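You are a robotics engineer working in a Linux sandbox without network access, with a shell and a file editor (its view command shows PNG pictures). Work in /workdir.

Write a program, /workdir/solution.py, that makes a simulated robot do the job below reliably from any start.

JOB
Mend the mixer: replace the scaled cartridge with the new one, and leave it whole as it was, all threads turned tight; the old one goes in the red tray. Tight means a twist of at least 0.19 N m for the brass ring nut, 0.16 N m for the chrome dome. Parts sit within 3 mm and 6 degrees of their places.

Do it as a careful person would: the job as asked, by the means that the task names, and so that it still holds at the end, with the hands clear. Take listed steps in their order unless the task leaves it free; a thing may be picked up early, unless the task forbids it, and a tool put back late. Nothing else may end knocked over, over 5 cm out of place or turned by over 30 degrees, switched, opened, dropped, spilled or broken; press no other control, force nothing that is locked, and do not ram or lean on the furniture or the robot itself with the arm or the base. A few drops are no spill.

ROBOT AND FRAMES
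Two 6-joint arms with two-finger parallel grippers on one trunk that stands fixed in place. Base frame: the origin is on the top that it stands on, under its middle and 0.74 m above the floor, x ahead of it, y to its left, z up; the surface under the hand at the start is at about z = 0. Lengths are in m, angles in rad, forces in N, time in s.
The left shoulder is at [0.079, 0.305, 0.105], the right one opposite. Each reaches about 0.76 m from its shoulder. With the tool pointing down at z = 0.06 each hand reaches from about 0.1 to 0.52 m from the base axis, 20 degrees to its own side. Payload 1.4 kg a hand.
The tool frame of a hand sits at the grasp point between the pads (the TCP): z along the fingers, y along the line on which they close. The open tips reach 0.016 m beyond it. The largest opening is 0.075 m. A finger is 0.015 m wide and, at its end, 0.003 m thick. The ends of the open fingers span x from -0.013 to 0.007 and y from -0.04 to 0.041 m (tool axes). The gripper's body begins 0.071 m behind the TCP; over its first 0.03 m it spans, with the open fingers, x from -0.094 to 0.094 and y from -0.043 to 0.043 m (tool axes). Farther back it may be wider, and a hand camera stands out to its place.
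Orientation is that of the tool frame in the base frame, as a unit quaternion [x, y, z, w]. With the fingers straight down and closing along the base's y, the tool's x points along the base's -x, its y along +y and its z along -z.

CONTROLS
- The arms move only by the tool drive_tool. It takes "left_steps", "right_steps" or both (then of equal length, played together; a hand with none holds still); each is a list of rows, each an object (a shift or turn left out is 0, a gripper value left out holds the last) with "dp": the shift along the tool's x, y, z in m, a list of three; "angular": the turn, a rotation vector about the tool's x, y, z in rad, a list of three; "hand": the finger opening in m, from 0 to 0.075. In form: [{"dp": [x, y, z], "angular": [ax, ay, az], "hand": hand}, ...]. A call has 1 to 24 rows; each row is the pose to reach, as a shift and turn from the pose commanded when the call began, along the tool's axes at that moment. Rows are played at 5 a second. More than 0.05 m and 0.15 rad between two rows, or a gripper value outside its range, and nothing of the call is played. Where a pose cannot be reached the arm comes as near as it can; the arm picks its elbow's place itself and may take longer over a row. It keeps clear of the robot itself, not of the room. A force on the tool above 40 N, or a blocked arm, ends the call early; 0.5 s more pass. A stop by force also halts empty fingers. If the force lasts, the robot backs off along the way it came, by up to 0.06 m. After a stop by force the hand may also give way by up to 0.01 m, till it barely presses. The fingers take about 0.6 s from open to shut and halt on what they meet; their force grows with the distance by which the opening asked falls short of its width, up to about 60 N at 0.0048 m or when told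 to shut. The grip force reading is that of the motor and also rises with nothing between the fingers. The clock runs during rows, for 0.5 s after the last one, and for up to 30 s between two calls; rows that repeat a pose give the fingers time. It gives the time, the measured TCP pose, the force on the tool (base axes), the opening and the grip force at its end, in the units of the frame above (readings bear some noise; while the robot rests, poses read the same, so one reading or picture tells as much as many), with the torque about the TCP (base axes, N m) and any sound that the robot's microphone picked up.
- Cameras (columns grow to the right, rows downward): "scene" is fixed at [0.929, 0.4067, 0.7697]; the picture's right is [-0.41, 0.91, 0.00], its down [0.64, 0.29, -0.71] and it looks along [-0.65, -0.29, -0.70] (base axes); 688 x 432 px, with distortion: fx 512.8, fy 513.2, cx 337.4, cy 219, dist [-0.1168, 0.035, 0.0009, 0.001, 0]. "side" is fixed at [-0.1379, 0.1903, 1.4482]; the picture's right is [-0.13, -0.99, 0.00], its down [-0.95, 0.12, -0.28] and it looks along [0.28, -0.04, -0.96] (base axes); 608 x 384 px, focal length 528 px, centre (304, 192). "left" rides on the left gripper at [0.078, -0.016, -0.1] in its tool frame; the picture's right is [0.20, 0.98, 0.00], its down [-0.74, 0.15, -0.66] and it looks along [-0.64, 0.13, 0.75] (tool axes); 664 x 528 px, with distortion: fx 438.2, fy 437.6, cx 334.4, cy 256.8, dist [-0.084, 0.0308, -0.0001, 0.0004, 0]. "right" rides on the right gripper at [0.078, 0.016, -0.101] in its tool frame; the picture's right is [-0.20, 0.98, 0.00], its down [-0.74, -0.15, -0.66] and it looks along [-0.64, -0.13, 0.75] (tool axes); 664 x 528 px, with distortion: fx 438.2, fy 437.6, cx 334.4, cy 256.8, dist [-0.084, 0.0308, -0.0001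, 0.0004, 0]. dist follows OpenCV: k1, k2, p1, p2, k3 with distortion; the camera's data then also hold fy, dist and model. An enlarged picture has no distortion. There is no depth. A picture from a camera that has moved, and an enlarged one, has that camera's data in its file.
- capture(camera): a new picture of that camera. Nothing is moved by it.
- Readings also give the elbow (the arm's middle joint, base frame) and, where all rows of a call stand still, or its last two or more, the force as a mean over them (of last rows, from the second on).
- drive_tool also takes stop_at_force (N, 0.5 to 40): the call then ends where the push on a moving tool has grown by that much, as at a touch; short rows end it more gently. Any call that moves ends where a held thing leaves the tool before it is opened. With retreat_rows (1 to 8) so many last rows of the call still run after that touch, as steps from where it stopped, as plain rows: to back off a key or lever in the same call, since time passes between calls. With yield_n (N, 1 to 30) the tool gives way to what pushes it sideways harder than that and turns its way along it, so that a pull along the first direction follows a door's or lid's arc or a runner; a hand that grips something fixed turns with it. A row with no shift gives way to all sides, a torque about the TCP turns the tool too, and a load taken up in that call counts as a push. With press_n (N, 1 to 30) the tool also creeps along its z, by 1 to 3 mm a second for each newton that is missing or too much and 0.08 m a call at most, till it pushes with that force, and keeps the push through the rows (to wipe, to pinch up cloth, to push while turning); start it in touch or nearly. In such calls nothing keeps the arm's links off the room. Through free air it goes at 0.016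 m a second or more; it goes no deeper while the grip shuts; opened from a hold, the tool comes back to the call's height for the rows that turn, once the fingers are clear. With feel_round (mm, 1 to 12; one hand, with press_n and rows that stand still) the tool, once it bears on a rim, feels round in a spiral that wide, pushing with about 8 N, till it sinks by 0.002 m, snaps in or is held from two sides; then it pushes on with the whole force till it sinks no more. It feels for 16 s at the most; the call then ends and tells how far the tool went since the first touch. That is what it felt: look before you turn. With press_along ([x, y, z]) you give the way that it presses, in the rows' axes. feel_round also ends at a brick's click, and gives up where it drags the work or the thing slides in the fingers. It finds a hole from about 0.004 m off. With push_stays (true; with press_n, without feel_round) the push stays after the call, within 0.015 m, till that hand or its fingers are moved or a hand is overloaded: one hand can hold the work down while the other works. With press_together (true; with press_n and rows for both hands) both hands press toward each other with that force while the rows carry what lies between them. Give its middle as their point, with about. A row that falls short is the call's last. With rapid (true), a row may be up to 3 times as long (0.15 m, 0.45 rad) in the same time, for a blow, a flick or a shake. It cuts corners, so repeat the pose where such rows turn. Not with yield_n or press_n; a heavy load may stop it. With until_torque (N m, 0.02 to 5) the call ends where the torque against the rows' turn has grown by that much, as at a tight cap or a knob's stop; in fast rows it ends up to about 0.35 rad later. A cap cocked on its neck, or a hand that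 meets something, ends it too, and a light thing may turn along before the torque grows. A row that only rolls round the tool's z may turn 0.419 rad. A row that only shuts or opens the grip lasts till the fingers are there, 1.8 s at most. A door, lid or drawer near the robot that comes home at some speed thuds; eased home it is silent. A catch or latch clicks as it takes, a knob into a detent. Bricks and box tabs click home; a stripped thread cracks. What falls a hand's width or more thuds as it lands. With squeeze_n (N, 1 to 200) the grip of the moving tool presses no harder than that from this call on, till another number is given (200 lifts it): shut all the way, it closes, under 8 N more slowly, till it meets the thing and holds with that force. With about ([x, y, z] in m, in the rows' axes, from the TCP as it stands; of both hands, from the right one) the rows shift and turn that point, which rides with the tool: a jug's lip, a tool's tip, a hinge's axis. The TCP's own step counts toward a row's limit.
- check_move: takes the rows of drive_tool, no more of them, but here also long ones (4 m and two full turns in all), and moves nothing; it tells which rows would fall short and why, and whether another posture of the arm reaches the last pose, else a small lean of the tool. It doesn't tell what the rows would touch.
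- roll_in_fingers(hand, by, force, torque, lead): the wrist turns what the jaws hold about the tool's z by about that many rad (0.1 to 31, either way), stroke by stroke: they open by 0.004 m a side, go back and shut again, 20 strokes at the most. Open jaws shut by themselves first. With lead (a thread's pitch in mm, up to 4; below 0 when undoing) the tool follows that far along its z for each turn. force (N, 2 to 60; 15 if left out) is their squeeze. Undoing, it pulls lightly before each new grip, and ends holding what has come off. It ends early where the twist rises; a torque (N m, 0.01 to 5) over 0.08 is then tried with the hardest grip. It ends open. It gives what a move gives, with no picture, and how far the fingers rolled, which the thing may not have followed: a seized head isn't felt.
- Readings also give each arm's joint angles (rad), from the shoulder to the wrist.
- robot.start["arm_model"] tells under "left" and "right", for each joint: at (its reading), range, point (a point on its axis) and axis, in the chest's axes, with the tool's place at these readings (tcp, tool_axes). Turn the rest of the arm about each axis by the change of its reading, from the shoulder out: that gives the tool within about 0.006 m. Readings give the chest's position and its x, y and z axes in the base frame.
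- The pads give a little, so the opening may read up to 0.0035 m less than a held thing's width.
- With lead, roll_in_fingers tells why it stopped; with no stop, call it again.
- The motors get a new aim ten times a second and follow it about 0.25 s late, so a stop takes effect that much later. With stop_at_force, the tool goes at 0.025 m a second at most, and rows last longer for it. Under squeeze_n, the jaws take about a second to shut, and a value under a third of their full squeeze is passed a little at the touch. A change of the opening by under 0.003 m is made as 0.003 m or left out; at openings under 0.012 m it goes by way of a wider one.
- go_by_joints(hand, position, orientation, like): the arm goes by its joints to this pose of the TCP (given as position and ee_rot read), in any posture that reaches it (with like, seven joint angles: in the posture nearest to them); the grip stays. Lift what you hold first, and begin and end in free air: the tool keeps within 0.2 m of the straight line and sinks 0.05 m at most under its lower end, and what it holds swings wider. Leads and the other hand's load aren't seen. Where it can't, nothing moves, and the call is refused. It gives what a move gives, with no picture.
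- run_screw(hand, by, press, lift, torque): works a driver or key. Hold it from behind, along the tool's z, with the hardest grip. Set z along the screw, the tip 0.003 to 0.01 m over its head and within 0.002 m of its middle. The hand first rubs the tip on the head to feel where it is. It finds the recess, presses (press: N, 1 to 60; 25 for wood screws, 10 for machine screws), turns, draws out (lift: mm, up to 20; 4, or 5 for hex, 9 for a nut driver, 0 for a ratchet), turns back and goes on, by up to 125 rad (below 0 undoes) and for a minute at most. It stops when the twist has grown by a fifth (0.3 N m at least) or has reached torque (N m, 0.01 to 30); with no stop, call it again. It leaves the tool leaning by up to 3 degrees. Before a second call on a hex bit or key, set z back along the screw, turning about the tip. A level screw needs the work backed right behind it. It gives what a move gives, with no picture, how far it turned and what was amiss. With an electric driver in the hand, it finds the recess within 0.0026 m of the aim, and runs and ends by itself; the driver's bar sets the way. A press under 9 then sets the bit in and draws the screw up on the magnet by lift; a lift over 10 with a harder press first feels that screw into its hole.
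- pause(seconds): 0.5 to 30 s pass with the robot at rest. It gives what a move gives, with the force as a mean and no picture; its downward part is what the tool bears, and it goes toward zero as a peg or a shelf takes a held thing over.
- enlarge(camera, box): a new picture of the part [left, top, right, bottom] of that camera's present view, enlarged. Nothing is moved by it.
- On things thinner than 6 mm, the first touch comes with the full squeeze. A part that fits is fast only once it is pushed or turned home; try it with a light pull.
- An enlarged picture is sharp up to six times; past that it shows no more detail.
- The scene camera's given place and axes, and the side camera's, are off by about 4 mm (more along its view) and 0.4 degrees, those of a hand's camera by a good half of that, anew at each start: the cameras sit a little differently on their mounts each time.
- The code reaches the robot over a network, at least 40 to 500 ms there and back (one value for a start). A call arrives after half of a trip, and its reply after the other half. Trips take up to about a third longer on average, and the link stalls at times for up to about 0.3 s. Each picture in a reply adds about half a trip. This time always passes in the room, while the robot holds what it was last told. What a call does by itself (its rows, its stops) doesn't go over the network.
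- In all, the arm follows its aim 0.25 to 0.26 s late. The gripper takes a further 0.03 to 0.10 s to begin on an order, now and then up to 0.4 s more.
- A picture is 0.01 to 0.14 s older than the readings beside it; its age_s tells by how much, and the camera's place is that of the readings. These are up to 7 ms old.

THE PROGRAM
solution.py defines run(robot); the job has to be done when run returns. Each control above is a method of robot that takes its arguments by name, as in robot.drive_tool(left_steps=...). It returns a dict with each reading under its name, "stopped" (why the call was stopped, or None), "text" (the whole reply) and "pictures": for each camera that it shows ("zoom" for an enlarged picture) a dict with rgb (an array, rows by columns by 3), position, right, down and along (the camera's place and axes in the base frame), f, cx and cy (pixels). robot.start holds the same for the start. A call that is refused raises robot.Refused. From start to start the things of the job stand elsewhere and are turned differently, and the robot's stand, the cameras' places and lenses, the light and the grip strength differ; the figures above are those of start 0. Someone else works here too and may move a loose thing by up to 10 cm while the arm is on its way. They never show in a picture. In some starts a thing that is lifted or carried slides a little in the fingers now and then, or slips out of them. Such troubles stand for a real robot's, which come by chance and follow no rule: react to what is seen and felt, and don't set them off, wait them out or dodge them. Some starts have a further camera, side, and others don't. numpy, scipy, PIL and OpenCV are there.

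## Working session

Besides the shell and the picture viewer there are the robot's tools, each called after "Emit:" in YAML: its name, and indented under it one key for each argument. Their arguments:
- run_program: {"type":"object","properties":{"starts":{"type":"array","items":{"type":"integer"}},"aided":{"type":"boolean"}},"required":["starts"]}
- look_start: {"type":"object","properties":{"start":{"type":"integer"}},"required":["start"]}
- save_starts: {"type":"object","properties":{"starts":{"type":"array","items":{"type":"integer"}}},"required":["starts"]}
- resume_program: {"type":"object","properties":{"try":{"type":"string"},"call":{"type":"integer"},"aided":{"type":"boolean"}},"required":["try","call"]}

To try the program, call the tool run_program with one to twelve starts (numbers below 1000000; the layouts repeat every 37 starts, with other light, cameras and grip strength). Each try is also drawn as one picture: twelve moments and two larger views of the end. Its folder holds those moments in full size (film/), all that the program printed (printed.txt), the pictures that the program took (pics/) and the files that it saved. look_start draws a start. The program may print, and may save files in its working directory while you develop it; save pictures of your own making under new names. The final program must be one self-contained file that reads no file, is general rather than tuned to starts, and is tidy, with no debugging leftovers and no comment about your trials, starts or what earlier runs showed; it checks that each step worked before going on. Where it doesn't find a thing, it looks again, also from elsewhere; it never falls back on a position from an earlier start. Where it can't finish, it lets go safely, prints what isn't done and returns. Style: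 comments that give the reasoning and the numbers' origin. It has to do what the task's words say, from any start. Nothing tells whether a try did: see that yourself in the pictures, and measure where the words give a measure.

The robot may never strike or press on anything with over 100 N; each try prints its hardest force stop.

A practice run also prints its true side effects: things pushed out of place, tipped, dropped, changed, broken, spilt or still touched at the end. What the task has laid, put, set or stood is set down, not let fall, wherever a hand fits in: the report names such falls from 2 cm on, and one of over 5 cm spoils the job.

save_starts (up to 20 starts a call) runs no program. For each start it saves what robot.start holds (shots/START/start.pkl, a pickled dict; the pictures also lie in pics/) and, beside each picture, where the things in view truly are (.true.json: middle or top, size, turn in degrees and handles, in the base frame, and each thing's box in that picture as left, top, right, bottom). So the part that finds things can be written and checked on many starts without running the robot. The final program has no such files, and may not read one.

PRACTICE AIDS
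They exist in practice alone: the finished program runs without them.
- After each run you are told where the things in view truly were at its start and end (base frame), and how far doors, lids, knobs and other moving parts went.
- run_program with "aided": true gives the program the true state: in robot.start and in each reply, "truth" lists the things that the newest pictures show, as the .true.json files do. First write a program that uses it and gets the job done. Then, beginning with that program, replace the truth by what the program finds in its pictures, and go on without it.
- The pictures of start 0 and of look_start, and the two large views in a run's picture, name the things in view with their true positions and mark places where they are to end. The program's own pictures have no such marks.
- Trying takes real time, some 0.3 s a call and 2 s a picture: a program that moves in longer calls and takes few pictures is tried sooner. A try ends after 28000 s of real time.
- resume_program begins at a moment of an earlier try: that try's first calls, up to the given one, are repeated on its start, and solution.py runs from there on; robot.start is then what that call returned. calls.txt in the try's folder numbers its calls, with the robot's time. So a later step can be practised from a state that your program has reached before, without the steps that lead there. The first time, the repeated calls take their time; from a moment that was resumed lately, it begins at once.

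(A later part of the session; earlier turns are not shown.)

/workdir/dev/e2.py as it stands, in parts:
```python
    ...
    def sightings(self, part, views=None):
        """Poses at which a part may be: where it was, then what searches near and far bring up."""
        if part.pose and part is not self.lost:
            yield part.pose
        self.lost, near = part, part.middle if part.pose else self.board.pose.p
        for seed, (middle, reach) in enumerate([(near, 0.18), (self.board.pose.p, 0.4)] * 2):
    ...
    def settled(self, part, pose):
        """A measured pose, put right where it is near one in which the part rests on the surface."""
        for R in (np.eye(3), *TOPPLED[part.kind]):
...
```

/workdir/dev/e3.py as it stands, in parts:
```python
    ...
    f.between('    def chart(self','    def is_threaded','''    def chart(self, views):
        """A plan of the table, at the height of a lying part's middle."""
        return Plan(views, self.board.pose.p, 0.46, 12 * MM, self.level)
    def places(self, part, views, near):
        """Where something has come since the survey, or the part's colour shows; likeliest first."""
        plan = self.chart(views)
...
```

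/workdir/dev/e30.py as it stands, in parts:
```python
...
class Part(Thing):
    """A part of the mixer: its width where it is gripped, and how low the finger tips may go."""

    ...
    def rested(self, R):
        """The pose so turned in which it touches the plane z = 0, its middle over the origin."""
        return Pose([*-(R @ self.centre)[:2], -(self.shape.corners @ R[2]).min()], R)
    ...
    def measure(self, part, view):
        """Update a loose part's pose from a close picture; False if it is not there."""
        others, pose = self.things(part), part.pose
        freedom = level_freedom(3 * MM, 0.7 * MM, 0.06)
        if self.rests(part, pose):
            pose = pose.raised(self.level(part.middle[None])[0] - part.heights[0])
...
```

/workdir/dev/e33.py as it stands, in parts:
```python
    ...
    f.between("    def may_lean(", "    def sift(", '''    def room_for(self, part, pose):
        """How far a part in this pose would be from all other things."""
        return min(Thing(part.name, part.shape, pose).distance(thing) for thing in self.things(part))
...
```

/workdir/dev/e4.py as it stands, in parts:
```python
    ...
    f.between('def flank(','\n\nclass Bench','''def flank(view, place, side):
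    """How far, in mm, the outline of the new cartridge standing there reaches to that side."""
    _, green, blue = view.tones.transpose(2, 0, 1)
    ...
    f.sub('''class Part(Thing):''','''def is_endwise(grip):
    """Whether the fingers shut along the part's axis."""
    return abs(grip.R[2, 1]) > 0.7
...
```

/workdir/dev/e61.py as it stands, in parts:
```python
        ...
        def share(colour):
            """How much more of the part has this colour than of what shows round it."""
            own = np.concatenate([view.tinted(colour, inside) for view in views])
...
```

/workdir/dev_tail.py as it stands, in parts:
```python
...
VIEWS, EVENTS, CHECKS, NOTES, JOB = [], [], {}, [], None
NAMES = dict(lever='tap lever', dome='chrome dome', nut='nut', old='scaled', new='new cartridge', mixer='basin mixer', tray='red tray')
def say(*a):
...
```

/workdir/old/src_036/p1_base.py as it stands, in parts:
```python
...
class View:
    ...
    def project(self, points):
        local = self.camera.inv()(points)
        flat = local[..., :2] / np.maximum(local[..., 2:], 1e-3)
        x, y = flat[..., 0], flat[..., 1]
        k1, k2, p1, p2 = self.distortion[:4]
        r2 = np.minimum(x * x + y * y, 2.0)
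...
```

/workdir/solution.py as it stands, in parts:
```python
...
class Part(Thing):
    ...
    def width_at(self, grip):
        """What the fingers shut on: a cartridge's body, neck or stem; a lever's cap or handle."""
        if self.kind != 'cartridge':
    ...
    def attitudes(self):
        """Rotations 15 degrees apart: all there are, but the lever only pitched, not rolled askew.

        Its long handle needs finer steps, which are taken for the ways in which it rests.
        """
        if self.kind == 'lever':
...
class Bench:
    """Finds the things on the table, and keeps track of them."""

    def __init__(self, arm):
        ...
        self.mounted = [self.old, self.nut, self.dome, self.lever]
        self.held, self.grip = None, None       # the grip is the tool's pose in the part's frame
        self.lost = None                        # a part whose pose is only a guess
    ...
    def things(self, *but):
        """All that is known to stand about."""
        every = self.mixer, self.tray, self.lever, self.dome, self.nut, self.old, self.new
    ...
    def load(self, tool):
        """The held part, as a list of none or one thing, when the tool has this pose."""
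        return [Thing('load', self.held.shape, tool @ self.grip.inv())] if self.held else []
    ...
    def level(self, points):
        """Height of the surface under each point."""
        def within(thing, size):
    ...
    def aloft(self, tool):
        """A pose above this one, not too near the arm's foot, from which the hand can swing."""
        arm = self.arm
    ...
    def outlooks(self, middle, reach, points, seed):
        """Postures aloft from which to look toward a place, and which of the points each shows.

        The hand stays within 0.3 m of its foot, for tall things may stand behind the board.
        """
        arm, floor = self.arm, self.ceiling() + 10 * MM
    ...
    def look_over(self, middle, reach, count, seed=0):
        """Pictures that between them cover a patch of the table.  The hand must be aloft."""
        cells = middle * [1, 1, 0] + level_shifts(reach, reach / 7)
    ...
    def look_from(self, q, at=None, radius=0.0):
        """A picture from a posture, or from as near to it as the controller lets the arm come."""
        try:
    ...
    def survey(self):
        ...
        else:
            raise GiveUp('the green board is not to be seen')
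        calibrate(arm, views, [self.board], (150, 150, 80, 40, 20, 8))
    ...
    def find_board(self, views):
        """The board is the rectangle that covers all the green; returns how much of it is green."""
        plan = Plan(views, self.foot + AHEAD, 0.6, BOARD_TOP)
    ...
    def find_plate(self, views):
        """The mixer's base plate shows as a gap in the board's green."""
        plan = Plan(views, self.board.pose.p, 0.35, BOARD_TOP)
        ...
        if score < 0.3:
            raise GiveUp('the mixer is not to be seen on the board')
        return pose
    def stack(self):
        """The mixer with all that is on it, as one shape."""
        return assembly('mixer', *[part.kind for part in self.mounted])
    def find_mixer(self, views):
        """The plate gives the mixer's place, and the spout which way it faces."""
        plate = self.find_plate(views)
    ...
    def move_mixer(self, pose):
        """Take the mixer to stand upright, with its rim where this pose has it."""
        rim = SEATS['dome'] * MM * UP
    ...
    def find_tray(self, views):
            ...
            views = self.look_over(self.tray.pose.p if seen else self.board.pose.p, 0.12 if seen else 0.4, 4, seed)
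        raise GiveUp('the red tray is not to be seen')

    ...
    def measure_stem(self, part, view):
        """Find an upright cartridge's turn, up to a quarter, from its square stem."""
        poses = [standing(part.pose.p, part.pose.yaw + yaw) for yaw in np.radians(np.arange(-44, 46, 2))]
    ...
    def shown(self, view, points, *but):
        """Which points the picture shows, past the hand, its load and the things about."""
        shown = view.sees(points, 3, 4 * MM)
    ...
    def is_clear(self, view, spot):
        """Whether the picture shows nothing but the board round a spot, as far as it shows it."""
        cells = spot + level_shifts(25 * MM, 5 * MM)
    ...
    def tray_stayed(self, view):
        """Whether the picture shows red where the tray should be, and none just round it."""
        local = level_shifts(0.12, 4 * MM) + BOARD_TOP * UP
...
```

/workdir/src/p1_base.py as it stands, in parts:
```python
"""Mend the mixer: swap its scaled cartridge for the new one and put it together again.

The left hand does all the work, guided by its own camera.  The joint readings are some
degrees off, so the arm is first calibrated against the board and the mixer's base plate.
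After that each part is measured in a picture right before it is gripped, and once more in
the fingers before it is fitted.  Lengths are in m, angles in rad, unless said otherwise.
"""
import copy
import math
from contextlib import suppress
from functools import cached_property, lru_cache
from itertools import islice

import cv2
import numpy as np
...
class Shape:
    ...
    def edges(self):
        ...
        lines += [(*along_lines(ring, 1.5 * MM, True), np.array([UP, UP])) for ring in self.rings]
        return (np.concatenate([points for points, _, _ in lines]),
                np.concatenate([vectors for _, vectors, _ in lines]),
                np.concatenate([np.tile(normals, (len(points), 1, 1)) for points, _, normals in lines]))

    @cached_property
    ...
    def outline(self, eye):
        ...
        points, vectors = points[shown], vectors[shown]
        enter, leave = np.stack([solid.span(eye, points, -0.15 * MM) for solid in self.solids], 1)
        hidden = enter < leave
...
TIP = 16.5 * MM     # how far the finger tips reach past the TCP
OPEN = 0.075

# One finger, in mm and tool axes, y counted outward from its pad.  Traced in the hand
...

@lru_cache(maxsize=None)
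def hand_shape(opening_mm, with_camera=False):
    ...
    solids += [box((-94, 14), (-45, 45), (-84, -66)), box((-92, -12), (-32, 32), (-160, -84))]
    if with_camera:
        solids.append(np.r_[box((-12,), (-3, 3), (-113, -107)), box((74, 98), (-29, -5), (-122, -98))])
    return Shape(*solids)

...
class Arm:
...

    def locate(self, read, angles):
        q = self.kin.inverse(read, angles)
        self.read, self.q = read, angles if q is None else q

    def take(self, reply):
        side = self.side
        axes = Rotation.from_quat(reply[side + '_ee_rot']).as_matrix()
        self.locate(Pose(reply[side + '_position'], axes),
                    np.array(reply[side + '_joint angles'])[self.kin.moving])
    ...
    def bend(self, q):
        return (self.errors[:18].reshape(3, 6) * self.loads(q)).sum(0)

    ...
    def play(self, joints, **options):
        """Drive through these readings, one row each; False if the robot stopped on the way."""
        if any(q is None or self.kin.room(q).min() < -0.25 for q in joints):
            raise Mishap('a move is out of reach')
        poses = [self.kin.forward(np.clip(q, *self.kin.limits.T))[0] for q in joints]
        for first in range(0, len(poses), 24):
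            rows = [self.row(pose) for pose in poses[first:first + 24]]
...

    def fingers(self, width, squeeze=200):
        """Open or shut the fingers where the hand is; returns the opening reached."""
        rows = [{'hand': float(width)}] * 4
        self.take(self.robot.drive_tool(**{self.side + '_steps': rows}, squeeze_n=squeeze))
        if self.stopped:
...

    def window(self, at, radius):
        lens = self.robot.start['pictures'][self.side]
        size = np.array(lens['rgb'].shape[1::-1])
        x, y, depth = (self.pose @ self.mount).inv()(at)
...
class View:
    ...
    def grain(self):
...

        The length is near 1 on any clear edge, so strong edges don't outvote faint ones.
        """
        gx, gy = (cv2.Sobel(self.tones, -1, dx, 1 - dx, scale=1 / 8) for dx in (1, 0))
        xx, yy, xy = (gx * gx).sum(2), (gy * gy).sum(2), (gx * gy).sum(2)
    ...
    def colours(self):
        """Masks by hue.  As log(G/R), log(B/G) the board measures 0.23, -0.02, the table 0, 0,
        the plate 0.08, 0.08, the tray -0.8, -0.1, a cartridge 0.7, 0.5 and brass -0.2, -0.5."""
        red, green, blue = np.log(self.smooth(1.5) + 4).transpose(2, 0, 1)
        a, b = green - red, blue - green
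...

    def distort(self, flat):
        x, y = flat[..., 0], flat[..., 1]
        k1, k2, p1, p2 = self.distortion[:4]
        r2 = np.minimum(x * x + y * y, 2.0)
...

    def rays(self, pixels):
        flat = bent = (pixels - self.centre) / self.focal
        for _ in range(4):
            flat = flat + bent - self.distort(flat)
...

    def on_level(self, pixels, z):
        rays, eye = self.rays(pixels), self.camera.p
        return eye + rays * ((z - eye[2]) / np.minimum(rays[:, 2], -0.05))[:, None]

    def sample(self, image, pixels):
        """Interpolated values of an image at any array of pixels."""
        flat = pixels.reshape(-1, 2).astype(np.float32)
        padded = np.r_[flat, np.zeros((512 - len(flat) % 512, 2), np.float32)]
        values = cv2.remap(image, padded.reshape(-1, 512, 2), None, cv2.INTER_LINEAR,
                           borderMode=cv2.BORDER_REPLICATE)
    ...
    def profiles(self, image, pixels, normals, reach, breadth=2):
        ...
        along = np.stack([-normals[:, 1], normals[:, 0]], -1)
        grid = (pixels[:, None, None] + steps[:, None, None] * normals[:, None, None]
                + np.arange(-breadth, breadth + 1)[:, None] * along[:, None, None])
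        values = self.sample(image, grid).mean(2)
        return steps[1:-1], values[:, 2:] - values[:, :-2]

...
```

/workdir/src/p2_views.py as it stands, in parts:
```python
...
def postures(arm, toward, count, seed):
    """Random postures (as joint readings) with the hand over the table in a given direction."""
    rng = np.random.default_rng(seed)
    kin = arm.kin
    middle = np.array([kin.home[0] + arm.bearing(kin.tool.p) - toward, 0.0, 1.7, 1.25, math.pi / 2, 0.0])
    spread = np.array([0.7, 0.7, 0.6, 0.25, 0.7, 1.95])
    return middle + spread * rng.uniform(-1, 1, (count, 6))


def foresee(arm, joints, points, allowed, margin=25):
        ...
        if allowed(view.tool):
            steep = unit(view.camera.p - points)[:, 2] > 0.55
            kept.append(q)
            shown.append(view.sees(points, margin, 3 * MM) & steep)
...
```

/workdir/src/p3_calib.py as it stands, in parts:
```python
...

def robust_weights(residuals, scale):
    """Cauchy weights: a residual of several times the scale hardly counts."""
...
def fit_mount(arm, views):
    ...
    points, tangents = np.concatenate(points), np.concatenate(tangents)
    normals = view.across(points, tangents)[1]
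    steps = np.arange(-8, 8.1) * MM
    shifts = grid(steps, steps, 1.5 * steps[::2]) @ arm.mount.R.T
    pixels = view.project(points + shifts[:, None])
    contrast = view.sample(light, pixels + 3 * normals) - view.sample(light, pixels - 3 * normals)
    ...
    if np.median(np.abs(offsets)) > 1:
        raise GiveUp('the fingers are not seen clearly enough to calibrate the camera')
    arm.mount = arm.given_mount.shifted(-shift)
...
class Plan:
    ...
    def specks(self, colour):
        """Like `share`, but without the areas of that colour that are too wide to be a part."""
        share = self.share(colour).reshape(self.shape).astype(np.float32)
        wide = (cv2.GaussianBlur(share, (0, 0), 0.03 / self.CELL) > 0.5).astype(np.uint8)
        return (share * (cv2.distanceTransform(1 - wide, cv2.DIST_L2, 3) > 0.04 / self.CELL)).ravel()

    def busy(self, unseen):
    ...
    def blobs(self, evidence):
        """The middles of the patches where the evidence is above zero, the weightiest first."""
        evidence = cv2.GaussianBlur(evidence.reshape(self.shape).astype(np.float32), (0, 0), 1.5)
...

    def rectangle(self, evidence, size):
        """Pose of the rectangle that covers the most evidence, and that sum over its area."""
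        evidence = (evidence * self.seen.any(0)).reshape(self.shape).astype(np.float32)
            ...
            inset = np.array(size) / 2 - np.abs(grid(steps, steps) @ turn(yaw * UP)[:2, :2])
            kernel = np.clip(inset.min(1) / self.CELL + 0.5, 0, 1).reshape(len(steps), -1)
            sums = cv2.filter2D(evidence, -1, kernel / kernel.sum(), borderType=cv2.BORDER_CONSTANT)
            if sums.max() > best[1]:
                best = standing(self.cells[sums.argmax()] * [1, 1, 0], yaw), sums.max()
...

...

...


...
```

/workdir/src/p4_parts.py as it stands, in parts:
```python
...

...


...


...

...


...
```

```bash
cd /workdir; mkdir -p old/src_043 && cp src/*.py dev_tail.py old/src_043/; grep -n "SAG\|PLAY\|\.force\|HAND_SHIFT" src/*.py | cut -c1-140; echo; grep -n "hand_shape" src/*.py | cut -c1-170; echo; cat src/p1*.py | awk 'length>100{print NR": "$0}'
```

```text
src/p1_base.py:315:    OFFSET, SAG, PLAY = slice(0, 6), slice(6, 12), slice(12, 18)
src/p1_base.py:316:    HAND_SHIFT, HAND_TURN, FOOT, STRETCH = slice(18, 21), slice(21, 24), slice(24, 27), slice(27, 36)
src/p1_base.py:341:        self.force = np.array(reply.get(side + '_mean force', reply[side + '_ft_force']))
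src/p1_base.py:350:                Pose(self.errors[self.HAND_SHIFT], turn(self.errors[self.HAND_TURN])),

src/p1_base.py:238:def hand_shape(opening_mm, with_camera=False):
src/p1_base.py:568:        self.hand = hand_shape(round(arm.width / MM))
src/p5_bench.py:144:        hand = Thing('hand', hand_shape(round(self.arm.width / MM), True), tool)
src/p6_job.py:75:        hand = Thing('hand', hand_shape(round(opening / MM), True), tool)
src/p6_job.py:138:                hand = Thing('hand', hand_shape(round(lever.width_at(lever.pose.inv() @ tool) / MM) + 8, True), tool)
src/p6_job.py:166:        hand = Thing('hand', hand_shape(round(part.width / MM)), home)
src/p6_job.py:205:        grip, hand = self.grip, hand_shape(round(self.arm.width / MM), True)

176:     """A rigid thing made of convex solids, with rings marked on it and maybe a bore.  Given in mm."""
193:                 np.concatenate([np.tile(normals, (len(points), 1, 1)) for points, _, normals in lines]))
203:         hidden[hidden] = np.any([solid.hides(eye, points[hidden], grown) for solid in self.solids], 0)
251:         solids.append(np.r_[box((-12,), (-3, 3), (-113, -107)), box((74, 98), (-29, -5), (-122, -98))])
316:     HAND_SHIFT, HAND_TURN, FOOT, STRETCH = slice(18, 21), slice(21, 24), slice(24, 27), slice(27, 36)
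318:     SPARE = 0.08        # kept from each joint's limit: the controller keeps 0.035, friction takes 0.03
343:         self.stopped = reply.get('stopped') or ('out of reach' in reply.get('text', '') and 'out of reach')
600:         return cv2.GaussianBlur((np.linalg.norm(self.grain, axis=2) > 0.6).astype(np.float32), (0, 0), 6)
624:         return self.centre + self.focal * self.distort(local[..., :2] / np.maximum(local[..., 2:], 1e-3))
684:     between = (steps[1] - steps[0]) / 2 * np.clip((before - after) / np.minimum(before - 2 * top + after, -1e-6), -1, 1)
```

```bash
cd /workdir/dev; cat > e64.py <<'E'
from ed import *
with F('p1') as f:
    f.between('"""Mend the mixer','import copy','''"""Mend the mixer: swap its scaled cartridge for the new one and put it together again.

The lever, the dome, the ring nut and the old cartridge come off in turn.  The first three wait
on the board and the old cartridge goes in the tray; then all goes back in the reverse order.

One hand does the work, guided by its own camera.  The fits allow about 2 mm, but the joint
readings are some degrees off, so the arm is first calibrated against the board and the mixer's
base plate.  After that each part is measured in a picture right before it is gripped, and once
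more in the fingers before it is fitted.  A part that is moved or dropped is searched for, and
stood up again if it has toppled.

Lengths are in m and angles in rad, unless said otherwise.
"""
''')
    f.sub('''    """A rigid thing made of convex solids, with rings marked on it and maybe a bore.  Given in mm."""''',
          '''    """A rigid body of convex solids, with rings marked on it and maybe a bore; given in mm."""''')
    f.sub('''        return (np.concatenate([points for points, _, _ in lines]),
                np.concatenate([vectors for _, vectors, _ in lines]),
                np.concatenate([np.tile(normals, (len(points), 1, 1)) for points, _, normals in lines]))
''','''        points, vectors, normals = zip(*lines)
        counts = [len(piece) for piece in points]
        return np.concatenate(points), np.concatenate(vectors), np.repeat(normals, counts, 0)
''')
    f.sub('''        hidden[hidden] = np.any([solid.hides(eye, points[hidden], grown) for solid in self.solids], 0)
''','''        near = points[hidden]
        hidden[hidden] = np.any([solid.hides(eye, near, grown) for solid in self.solids], 0)
''')
    f.sub('''        enter, leave = np.stack([solid.span(eye, points, -0.15 * MM)''','''        # The solids are shrunk a little, so that they don't hide their own edges.
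        enter, leave = np.stack([solid.span(eye, points, -0.15 * MM)''')
    f.sub('def hand_shape(opening_mm, with_camera=False):','def hand_shape(opening_mm, camera_y=None):')
    f.sub('''    if with_camera:
        solids.append(np.r_[box((-12,), (-3, 3), (-113, -107)), box((74, 98), (-29, -5), (-122, -98))])
''','''    if camera_y is not None:
        camera = box((74, 98), (camera_y - 12, camera_y + 12), (-122, -98))
        solids.append(np.r_[box((-12,), (-3, 3), (-113, -107)), camera])
''')
    f.sub('''    OFFSET, SAG, PLAY = slice(0, 6), slice(6, 12), slice(12, 18)
    HAND_SHIFT, HAND_TURN, FOOT, STRETCH = slice(18, 21), slice(21, 24), slice(24, 27), slice(27, 36)
    PITCH = 3           # the wrist joint that limits how high the hand can point straight down
    SPARE = 0.08        # kept from each joint's limit: the controller keeps 0.035, friction takes 0.03
''','''    JOINTS, OFFSET = slice(0, 18), slice(0, 6)
    HAND_SHIFT, HAND_TURN = slice(18, 21), slice(21, 24)
    FOOT, STRETCH = slice(24, 27), slice(27, 36)
    PITCH = 3           # the wrist joint that limits how high the hand can point straight down
    SPARE = 0.08        # kept from joint limits: the controller keeps 0.035, friction takes 0.03
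''')
    f.sub("(self.errors[:18].reshape(3, 6)","(self.errors[self.JOINTS].reshape(3, 6)")
    f.sub('''    def locate(self, read, angles):
''','''    def hand(self, opening):
        """The shape of the hand with its camera."""
        return hand_shape(round(opening / MM), round(self.given_mount.p[1] / MM))

    def locate(self, read, angles):
        """The joint angles are given to 1 mrad only, so they are worked out from the pose."""
''')
    f.sub('''    def take(self, reply):
        side = self.side
''','''    def take(self, reply):
        """Note the readings in a reply."""
        side = self.side
''')
    f.sub('''        self.force = np.array(reply.get(side + '_mean force', reply[side + '_ft_force']))
''','')
    f.sub('''        self.stopped = reply.get('stopped') or ('out of reach' in reply.get('text', '') and 'out of reach')
''','''        self.stopped = reply.get('stopped')
        if not self.stopped and OUT_OF_REACH in reply.get('text', ''):
            self.stopped = OUT_OF_REACH
''')
    f.sub('''OPEN = 0.075
''','''OPEN = 0.075        # the largest opening
FULL = 200          # the squeeze that sets no limit, in N
OUT_OF_REACH = 'out of reach'
''')
    f.sub("def fingers(self, width, squeeze=200):","def fingers(self, width, squeeze=FULL):")
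    f.sub('''        rows = [{'hand': float(width)}] * 4
''','''        rows = [{'hand': float(width)}] * 4         # they need 0.6 s, and may begin late
''')
    f.sub('''        """Drive through these readings, one row each; False if the robot stopped on the way."""
''','''        """Drive through these readings, one row each; False if the robot stopped on the way.

        A path may graze a joint's limit, and is then clipped to it.  A call takes 24 rows at most.
        """
''')
    f.sub('''    def window(self, at, radius):
''','''    def window(self, at, radius):
        """The box in the picture round a ball; a fifth of it at least, as more zoom adds nothing."""
''')
    f.sub('''        """The box in the picture round a ball; a fifth of it at least, as more zoom adds nothing."""''','''        """The box round a ball in the picture; a fifth of it at least, since more zoom is blur."""''')
    f.sub('''        return cv2.GaussianBlur((np.linalg.norm(self.grain, axis=2) > 0.6).astype(np.float32), (0, 0), 6)
''','''        edges = np.linalg.norm(self.grain, axis=2) > 0.6
        return cv2.GaussianBlur(edges.astype(np.float32), (0, 0), 6)
''')
    f.sub('''        return self.centre + self.focal * self.distort(local[..., :2] / np.maximum(local[..., 2:], 1e-3))
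''','''        flat = local[..., :2] / np.maximum(local[..., 2:], 1e-3)
        return self.centre + self.focal * self.distort(flat)
''')
    f.sub('''    def distort(self, flat):
''','''    def distort(self, flat):
        """OpenCV's lens model, held back far outside the picture, where it would fold over."""
''')
    f.sub('''    def rays(self, pixels):
''','''    def rays(self, pixels):
        """The directions in which the pixels look."""
''')
    f.sub('''    def on_level(self, pixels, z):
''','''    def on_level(self, pixels, z):
        """The points at this height that the pixels show."""
''')
    f.sub('''        flat = pixels.reshape(-1, 2).astype(np.float32)
''','''        flat = pixels.reshape(-1, 2).astype(np.float32)
        # OpenCV takes no maps with over 32767 rows or columns, so the list is folded.
''')
    f.sub('''        grid = (pixels[:, None, None] + steps[:, None, None] * normals[:, None, None]
                + np.arange(-breadth, breadth + 1)[:, None] * along[:, None, None])
        values = self.sample(image, grid).mean(2)
''','''        strips = (pixels[:, None, None] + steps[:, None, None] * normals[:, None, None]
                  + np.arange(-breadth, breadth + 1)[:, None] * along[:, None, None])
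        values = self.sample(image, strips).mean(2)
''')
    f.sub('''    between = (steps[1] - steps[0]) / 2 * np.clip((before - after) / np.minimum(before - 2 * top + after, -1e-6), -1, 1)
    return steps[index] + between, top * peaks[rows, index - 1]
''','''    vertex = np.clip((before - after) / np.minimum(before - 2 * top + after, -1e-6), -1, 1) / 2
    return steps[index] + vertex * (steps[1] - steps[0]), top * peaks[rows, index - 1]
''')
    f.sub('''        """Masks by hue.  As log(G/R), log(B/G) the board measures 0.23, -0.02, the table 0, 0,
        the plate 0.08, 0.08, the tray -0.8, -0.1, a cartridge 0.7, 0.5 and brass -0.2, -0.5."""
''','''        """Masks by hue, which shade leaves as it is.

        In (log G/R, log B/G) the board measures (0.23, -0.02), the table (0, 0), the plate
        (0.08, 0.08), the tray (-0.8, -0.1), the new cartridge (0.7, 0.5) and brass (-0.2, -0.5).
        """
''')
    f.sub('''        The length is near 1 on any clear edge, so strong edges don't outvote faint ones.
''','''        The length is near 1 on any clear edge, so strong edges don't outvote faint ones.
        It falls off below a slope of 0.04 a pixel, where the sensor's noise begins.
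''')
with F('p2') as f:
    f.sub('''    """Random postures (as joint readings) with the hand over the table in a given direction."""
    rng = np.random.default_rng(seed)
    kin = arm.kin
    middle = np.array([kin.home[0] + arm.bearing(kin.tool.p) - toward, 0.0, 1.7, 1.25, math.pi / 2, 0.0])
''','''    """Random postures (as joint readings) with the hand over the table in a given direction.

    They lie round the one with the upper arm upright, the forearm level and the fingers down.
    """
    rng = np.random.default_rng(seed)
    swivel = arm.kin.home[0] + arm.bearing(arm.kin.tool.p) - toward
    middle = np.array([swivel, 0.0, 1.7, 1.25, math.pi / 2, 0.0])
''')
    f.sub('''            steep = unit(view.camera.p - points)[:, 2] > 0.55
''','''            steep = unit(view.camera.p - points)[:, 2] > 0.55       # a grazing look tells little
''')
with F('p3') as f:
    f.sub('''    normals = view.across(points, tangents)[1]
    steps = np.arange(-8, 8.1) * MM
''','''    normals = view.across(points, tangents)[1]
    # The mount is some 3 mm off, more along the view: search three times as far, then refine.
    steps = np.arange(-8, 8.1) * MM
''')
    f.sub("raise GiveUp('the fingers are not seen","raise Mishap('the fingers are not seen")
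    f.sub('''        """Like `share`, but without the areas of that colour that are too wide to be a part."""
        share = self.share(colour).reshape(self.shape).astype(np.float32)
        wide = (cv2.GaussianBlur(share, (0, 0), 0.03 / self.CELL) > 0.5).astype(np.uint8)
        return (share * (cv2.distanceTransform(1 - wide, cv2.DIST_L2, 3) > 0.04 / self.CELL)).ravel()
''','''        """Like `share`, but without the areas of that colour that are too wide to be a part."""
        share = self.share(colour).reshape(self.shape).astype(np.float32)
        narrow = (cv2.GaussianBlur(share, (0, 0), 0.03 / self.CELL) < 0.5).astype(np.uint8)
        return (share * (cv2.distanceTransform(narrow, cv2.DIST_L2, 3) > 0.04 / self.CELL)).ravel()
''')
    f.between('''        """The middles of the patches where''','''    def rectangle''','''        """Weight and middle of each patch where the evidence is above zero."""
        evidence = cv2.GaussianBlur(evidence.reshape(self.shape).astype(np.float32), (0, 0), 1.5)
        count, labels = cv2.connectedComponents((evidence > 0).astype(np.uint8))
        patches = [(evidence * (labels == label)).ravel() for label in range(1, count)]
        return [(patch.sum(), patch @ self.cells / patch.sum()) for patch in patches]

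''')
    f.sub('''"""Pose of the rectangle that covers the most evidence, and that sum over its area."""''','''"""Pose of the rectangle that covers the most evidence, and the mean of it there."""''')
    f.sub('''            sums = cv2.filter2D(evidence, -1, kernel / kernel.sum(), borderType=cv2.BORDER_CONSTANT)
            if sums.max() > best[1]:
                best = standing(self.cells[sums.argmax()] * [1, 1, 0], yaw), sums.max()
''','''            means = cv2.filter2D(evidence, -1, kernel / kernel.sum(), borderType=cv2.BORDER_CONSTANT)
            if means.max() > best[1]:
                best = standing(self.cells[means.argmax()] * [1, 1, 0], yaw), means.max()
''')
    f.between('''    def edges(self, view, reach, others):''','''# What each of the arm''','''    def edges(self, view, reach, others):
        """Outline points, their normals in the picture, and how many pixels off the edge is found.

        Also returns how many points should have shown an edge.
        """
        points, rough = self.pose(self.points), reach > 15
        shown = view.sees(points, -reach, 0) if rough else view.sees(points, reach + 3, 3 * MM)
        for other in others:
            shown &= ~other.hides(view.camera.p, points, 2 * MM)
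        pixels, normals = view.across(points[shown], self.tangents[shown] @ self.pose.R.T)
        if rough:
            # Far from the fit, the board's edge is where the last green ends, going outward.
            green = view.colours['green'].astype(np.float32)
            steps, rises = view.profiles(-green, pixels, normals, reach, 1)
            offsets, heights = best_peaks(steps, rises, (rises > 0.3) * (steps + reach + 1))
            beyond = view.on_level(pixels + (offsets + 4)[:, None] * normals, self.level)
            found = (heights > 0.3) & view.sees(beyond, 5, 3 * MM)
        else:
            steps, rises = view.profiles(view.off_green, pixels, normals, reach, 3)
            if self.green_inside:
                # The wooden rim gives a second rise farther out: take the first clear one.
                merit = (rises > 0.45 * rises.max(1, keepdims=True)) * (reach + 1 - steps)
            else:
                merit = rises = -rises
            offsets, heights = best_peaks(steps, rises, merit)
            found = heights > 2.0
        return points[shown][found], normals[found], offsets[found], shown.sum()


''')
    f.between('''# What each of the arm''',None,'''# How large each of the arm's errors may be, as a standard deviation, in the order of `Arm.errors`.
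# The tool is 2 to 6 degrees off in all.  An offset of the first joint would only turn the whole
# scene, which does no harm, so it is held at zero.
ERROR_SPREAD = np.r_[np.radians([0.01, 3, 3, 3, 3, 3]),
                     np.radians([0.001, 0.1, 0.3, 0.4, 0.8, 0.3]),
                     [0.003] * 6,
                     [2 * MM] * 3, np.radians([0.3] * 3),
                     4 * MM, np.radians([0.5, 1.2]),
                     [0.007] * 9]
SLACK = np.radians([0.08] * 6)


def calibrate(arm, views, landmarks, reaches, others=()):
    """Fit the arm's errors and the landmarks' places so that all pictures agree (Gauss-Newton).

    Each round looks for the edges within a reach, in pixels.  Each picture also gets a little
    slack of its own in each joint, for what the model lacks.  Returns the share of the
    landmarks' outlines that is then found within a pixel.
    """
    own = len(arm.errors)
    first_view = own + 3 * len(landmarks)
    spread = np.r_[ERROR_SPREAD, np.ones(first_view - own), np.tile(SLACK, len(views))]
    for reach in reaches:
        rows, misses, tried = [], [], 0
        for i, view in enumerate(views):
            twists = arm.twists(view.q + view.slack)
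            for k, landmark in enumerate(landmarks):
                points, normals, offsets, count = landmark.edges(view, reach, others)
                slopes = view.slopes(points, normals)
                spin = np.cross(points - landmark.pose.p, slopes)[:, 2]
                row = np.zeros((len(points), len(spread)))
                row[:, :own] = -np.c_[slopes, np.cross(points, slopes)] @ twists.T
                row[:, own + 3 * k:][:, :3] = np.c_[slopes[:, :2], spin]
                row[:, first_view + 6 * i:][:, :6] = row[:, :6]
                rows.append(row)
                misses.append(offsets)
                tried += count
        rows, misses = np.concatenate(rows), np.concatenate(misses)
        now = np.concatenate([arm.errors, np.zeros(first_view - own), *[v.slack for v in views]])
        step = np.zeros(len(spread))
        for scale in np.geomspace(reach / 2, max(reach / 12, 0.7), 6):
            weighted = rows.T * robust_weights(misses - rows @ step, scale) / SHARED
            step = np.linalg.solve(weighted @ rows + np.diag(spread ** -2),
                                   weighted @ misses - now / spread ** 2)
        arm.errors = arm.errors + step[:own]
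        for landmark, (x, y, yaw) in zip(landmarks, step[own:first_view].reshape(-1, 3)):
            landmark.pose = landmark.pose.turned(yaw * UP).shifted([x, y, 0])
        for view, slack in zip(views, step[first_view:].reshape(-1, 6)):
            view.slack = view.slack + slack
            view.tool = arm.pose_at(view.q + view.slack)
    return np.sum(np.abs(misses - rows @ step) < 1.0) / max(tried, 1)
''')
    f.sub('''def robust_weights(''','''SHARED = 4      # so many neighbouring points on an edge share their errors, and count as one


def robust_weights(''')
E
python e64.py; cd ..; cat src/p[123]*.py | awk 'length>100{print NR": "$0}'; cat src/p4*.py | awk 'length>100{print NR": "$0}' | wc -l
```

```text
872:             means = cv2.filter2D(evidence, -1, kernel / kernel.sum(), borderType=cv2.BORDER_CONSTANT)
13
```

```bash
cd /workdir/dev; cat > e65.py <<'E'
from ed import *
with F('p3') as f:
    f.sub('''            kernel = np.clip(inset.min(1) / self.CELL + 0.5, 0, 1).reshape(len(steps), -1)
            means = cv2.filter2D(evidence, -1, kernel / kernel.sum(), borderType=cv2.BORDER_CONSTANT)
''','''            mask = np.clip(inset.min(1) / self.CELL + 0.5, 0, 1).reshape(len(steps), -1)
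            means = cv2.filter2D(evidence, -1, mask / mask.sum(), borderType=cv2.BORDER_CONSTANT)
''')
with F('p4') as f:
    f.between('''# Outlines in mm as measured''','''@lru_cache''','''# The board's green face, the mixer's base plate and the tray: sizes, and heights above the table.
BOARD_SIZE, BOARD_TOP = (0.5978, 0.2578), 10 * MM
PLATE_SIZE, PLATE_TOP = (0.16, 0.12), 22.7 * MM
TRAY_SIZE, TRAY_FLOOR, TRAY_RIM = (0.13, 0.10), 14 * MM, 35 * MM

# Outlines in mm as measured in the hand camera's pictures.  Each part's origin is at the bottom
# of its axis; the spout and the lever's handle point along +x, the cartridge's rib along +y.
CARTRIDGE_BODY = [lathe((16.3, 0), (17.5, 1.2), (17.5, 35.5)),
                  lathe((12, 35.5), (12, 54.5), (10.8, 57))]
STEM = box((-4.5, 4.5), (-4.5, 4.5), (57, 73))
SPOUT = np.r_[box((15,), (-14.4, 14.4), (42, 67.6)), box((114.4,), (-14.4, 14.4), (75, 86.6))]
HANDLE = np.r_[box((15,), (-10.3, 10.3), (14, 22.7)), box((15,), (-9.2, 9.2), (24.2,)),
               box((93.5,), (-10.3, 10.3), (28, 30)), box((93.5,), (-9.2, 9.2), (31.5,))]
SOLIDS = {
    'mixer': [box((-80, 80), (-60, 60), (10, 22.7)), lathe((27.4, 22.7), (27.4, 27.8)),
              lathe((23, 27.8), (23, 118)), SPOUT],
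    'cartridge': [*CARTRIDGE_BODY, STEM],
    'nut': [lathe((18.3, 0), (19.5, 0.8), (19.5, 6)), lathe((17.6, 6), (17.6, 18))],
    'dome': [lathe((23.5, 0), (23.5, 12.5), (19.5, 15.5), (13.7, 16.8))],
    'lever': [lathe((21, 0), (22.4, 2), (22.5, 20), (21.2, 22.2), (16.4, 24.5), (5, 26.4)), HANDLE],
}
# The rims of holes, and the lever's two dots for hot and cold.
RINGS = {
    'mixer': [lathe((20, 118))],
    'cartridge': [],
    'nut': [lathe((13.2, 0)), lathe((12.5, 18))],
    'dome': [lathe((21.3, 0)), lathe((13.7, 16.8))],
    'lever': [lathe((6.5, 0)), *[lathe((2, 26.5), sides=16) + [0, y, 0] for y in (-3.2, 3.2)]],
}
BORES = {'nut': lathe((13.2, -1), (12.5, 19)),
         'dome': lathe((21.3, -1), (21.3, 11.2), (13.7, 16.9))}

# Heights of a part's bottom above the table, in mm: where it is home in the mixer; where it can
# first catch as it comes down; and where it comes to rest, which for the nut and the dome is on
# the start of the thread.
SEATS = {'mixer': 0.0, 'cartridge': 76.5, 'nut': 112.0, 'dome': 118.0, 'lever': 136.0}
CATCHES = {'cartridge': 118.0, 'nut': 133.5, 'dome': 130.0, 'lever': 149.5}
RESTS = {'cartridge': 76.5, 'nut': 117.5, 'dome': 120.0, 'lever': 136.0}

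# A loose cartridge's turn is unknown at first, so it is looked for with a round stem.
ROUND_CARTRIDGE = Shape(*CARTRIDGE_BODY, lathe((5.3, 57), (5.3, 73), sides=24))
TRAY = Shape(*[box((s * 62, s * 65), (-50, 50), (10, 35)) for s in (-1, 1)],
             *[box((-65, 65), (s * 47, s * 50), (10, 35)) for s in (-1, 1)])
TRAY_HULL = Solid(TRAY.corners)


''')
    f.sub('''        return [points + (SEATS[kind] - SEATS[kinds[0]]) * UP for kind in kinds for points in table[kind]]
''','''        return [points + (SEATS[kind] - SEATS[kinds[0]]) * UP
                for kind in kinds for points in table[kind]]
''')
    f.sub('''    lengths = np.linalg.norm(view.project(points + vectors / 2) - view.project(points - vectors / 2), axis=1)
''','''    ends = view.project(points + vectors / 2), view.project(points - vectors / 2)
    lengths = np.linalg.norm(ends[1] - ends[0], axis=1)
''')
    f.sub('''    """For each shift of the points: how many lie on edges that run their way (less those across)."""''',
          '''    """For each shift of the points: how many lie on edges that run their way, less those across."""''')
    f.sub('''    scores /= counts[:, None] + 10
    return sorted(((row.max(), pose.shifted(shifts[row.argmax()])) for row, pose in zip(scores, poses)),
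                  key=lambda entry: -entry[0])
''','''    scores /= counts[:, None] + 10      # the extra keeps a few lucky points from winning
    score, pose, shift = scores.max(), *np.unravel_index(scores.argmax(), scores.shape)
    return score, poses[pose].shifted(shifts[shift])
''')
    f.sub('''    score, pose, shift = scores.max(), *np.unravel_index(scores.argmax(), scores.shape)
    return score, poses[pose].shifted(shifts[shift])
''','''    i, k = np.unravel_index(scores.argmax(), scores.shape)
    return poses[i].shifted(shifts[k]), scores[i, k]
''')
    f.sub('''"""Try every pose with every shift; for each pose its score and best shift, best first."""''','''"""Try every pose with every shift, which lie `step` apart; returns the best, and its score."""''')
    f.sub('''    Seen from afar a shift only moves the outline across the picture, so many shifts look alike.
''','''    Seen from afar a shift only moves the outline across the picture, so many shifts look alike.
    Returns each of the poses with its best shift, the best first.
''')
    f.sub('''            scores += np.einsum('snk,nk->s', view.sample(field, pixels + moves[:, None]), doubled(normals))[which]
''','''            grain = view.sample(field, pixels + moves[:, None])
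            scores += np.einsum('snk,nk->s', grain, doubled(normals))[which]
''')
    f.sub('''    return sorted(found, key=lambda entry: -entry[0])
''','''    return [pose for _, pose in sorted(found, key=lambda entry: -entry[0])]
''')
    f.sub('''def level_shifts(reach, step):
''','''def level_shifts(reach, step):
    """A square grid of shifts in the x-y plane."""
''')
    f.sub("def refine(views, shape, pose, freedom, others=(), reaches=(2.5 * MM, 1.5 * MM, 0.8 * MM, 0.8 * MM)):","def refine(views, shape, pose, freedom, others=(), reaches=(2.5, 1.5, 0.8, 0.8)):")
    f.sub('''    deviation.  Returns the pose, and the share of its edges that the pictures bear out.
''','''    deviation.  Each round looks for edges within a reach, in mm.  Returns the pose, and the
    share of its edges that the pictures bear out.
''')
    f.sub("span = max(2, round(reach * per_m))","span = max(2, round(reach * MM * per_m))")
    f.sub('''            offsets, heights = best_peaks(steps, rises, np.sqrt(rises) * np.exp(-(steps / span) ** 2))
''','''            # Chrome mirrors many lines, so a near edge counts for more than a strong one.
            merit = np.sqrt(rises) * np.exp(-(steps / span) ** 2)
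            offsets, heights = best_peaks(steps, rises, merit)
''')
    f.sub("widen * scales) / 4","widen * scales) / SHARED")
    f.between('''    for reach, step in np.array([(5, 1.2)''',None,'''    freedom = np.diag([3 * MM] * 3 + [0.12] * 3)
    for reach, step in ((5, 1.2), (3, 0.8), (2.5, 0.5), (1, 0.35)):
        shifts = level_shifts(reach * MM, step * MM)
        fits = [scan([view], shape, [pose], shifts @ view.camera.R.T, step * MM, others)
                for view in slid]
        for view, (own, _) in zip(slid, fits):
            view.tool = view.tool.shifted(pose.p - own.p)
        if reach > 1:
            pose = refine(slid, shape, pose, freedom, others, [2.5 * step] * 2)[0]
    middle = np.mean([view.tool.p - moved.tool.p for view, moved in zip(views, slid)], 0)
    return pose.shifted(middle), np.mean([score for _, score in fits])
''')
E
python e65.py; cat > ../src/p5_bench.py <<'E'


# ---------------------------------------------------------------------------- the bench

TRUNK = np.zeros(3)
AHEAD = np.array([0.24, 0.0, 0.0])      # from the arm's foot to the middle of its working area
HOVER = 0.05                            # how far above a grip the hand stops to look
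HIGH = 0.07                             # only what rests on the mixer has its middle above this
PAD = np.array([0.0, 0.0, 8 * MM])      # the point between the pads that is put on a part's axis
CIRCLE = np.radians(np.arange(0, 360, 15))
QUARTERS = CIRCLE[::6]

# How a part can rest other than upright: on its side, or upside down.  The small angles are
# those by which it tips till its flange and its body, or its cap and its handle, both bear.
TOPPLED = {
    'cartridge': [turn([0, math.pi / 2, 0])],
    'nut': [turn([0, math.pi / 2 + 0.12, 0]), turn([0, math.pi, 0])],
    'dome': [turn([0, math.pi / 2, 0]), turn([0, math.pi, 0])],
    'lever': [turn([0, math.pi + 0.06, 0]),
              *[turn([0, 0.13, 0]) @ turn([side * math.pi / 2, 0, 0]) for side in (-1, 1)]],
}

# `refine` bears out 0.45 to 0.75 of the edges of a part that is there, and 0.35 by chance.
SURE = 0.4
# `match` scores 0.45 to 0.7 on the part itself, and under 0.4 on other things.
PLAIN, LIKELY = 0.5, 0.35


def is_endwise(grip):
    """Whether the fingers shut along the part's axis."""
    return abs(grip.R[2, 1]) > 0.7


def by_handle(grip):
    """Whether the pads are clear of the lever's cap, out on its handle."""
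    return grip(PAD)[0] > 28 * MM


class Part(Thing):
    """A part of the mixer: its width where it is gripped, and how low the finger tips may go."""

    def __init__(self, name, kind, width, tips, colour=None):
        super().__init__(name, ROUND_CARTRIDGE if kind == 'cartridge' else assembly(kind))
        self.kind, self.width, self.tips, self.colour = kind, width * MM, tips * MM, colour
        self.threaded = kind in ('dome', 'nut')
        self.centre = self.shape.corners[:, 2].max() / 2 * UP
        self.heart = self.centre + [0.02 * (kind == 'lever'), 0, 0]     # the middle of its bulk
        self.reach = 0.09 if kind == 'lever' else 0.055                 # how much a search looks at
        self.keyed = True       # whether its turn about its own axis is known, or does not matter

    @property
    def upright(self):
        return self.pose.tilt < 0.6

    @property
    def middle(self):
        return self.pose(self.centre)

    def width_at(self, grip):
        """What the fingers shut on: a cartridge's body, neck or stem; a lever's cap or handle."""
        if self.kind != 'cartridge':
            return 26 * MM if is_endwise(grip) else 20.6 * MM if by_handle(grip) else self.width
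        height = grip(PAD)[2]
        return 35 * MM if height < 36 * MM else 24 * MM if height < 57 * MM else self.width

    def opening(self, grip):
        """How far the fingers open for a grip; round a lying part, no wider than needed."""
        askew = 0.2 if self.kind == 'lever' else abs(grip.R[2, 1])
        spare = 26 if self.upright else 13 + 24 * askew
        return min(OPEN, self.width_at(grip) + spare * MM)

    def attitudes(self):
        """Rotations 15 degrees apart: all there are, but the lever only pitched, not rolled askew.

        Its long handle needs finer steps, which are taken for the ways in which it rests.
        """
        if self.kind != 'lever':
            return [turn(yaw * UP) @ turn([0, tilt, 0]) for tilt in CIRCLE[:13]
                    for yaw in np.linspace(0, 2 * math.pi, max(1, round(24 * math.sin(tilt))), False)]
        pitches = np.radians([-30, -15, *range(15, 91, 15), 135, 150, 165, 195, 210, 225])
        leaning = [turn([0, pitch, 0]) for pitch in pitches]
        leaning += [turn([0, pitch, 0]) @ R for R in TOPPLED['lever'][1:] for pitch in (-0.26, 0.26)]
        fine = np.radians(range(0, 360, 5))
        return ([turn(yaw * UP) @ R for R in leaning for yaw in CIRCLE]
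                + [turn(yaw * UP) @ R for R in self.restings() for yaw in fine])

    def restings(self):
        """The rotations, yaw aside, in which it can rest on a level surface."""
        return [np.eye(3), *TOPPLED[self.kind]]

    def rested(self, R):
        """The pose so turned in which it touches the plane z = 0, its middle over the origin."""
        return Pose([*-(R @ self.centre)[:2], -(self.shape.corners @ R[2]).min()], R)

    def is_like(self, pose, other):
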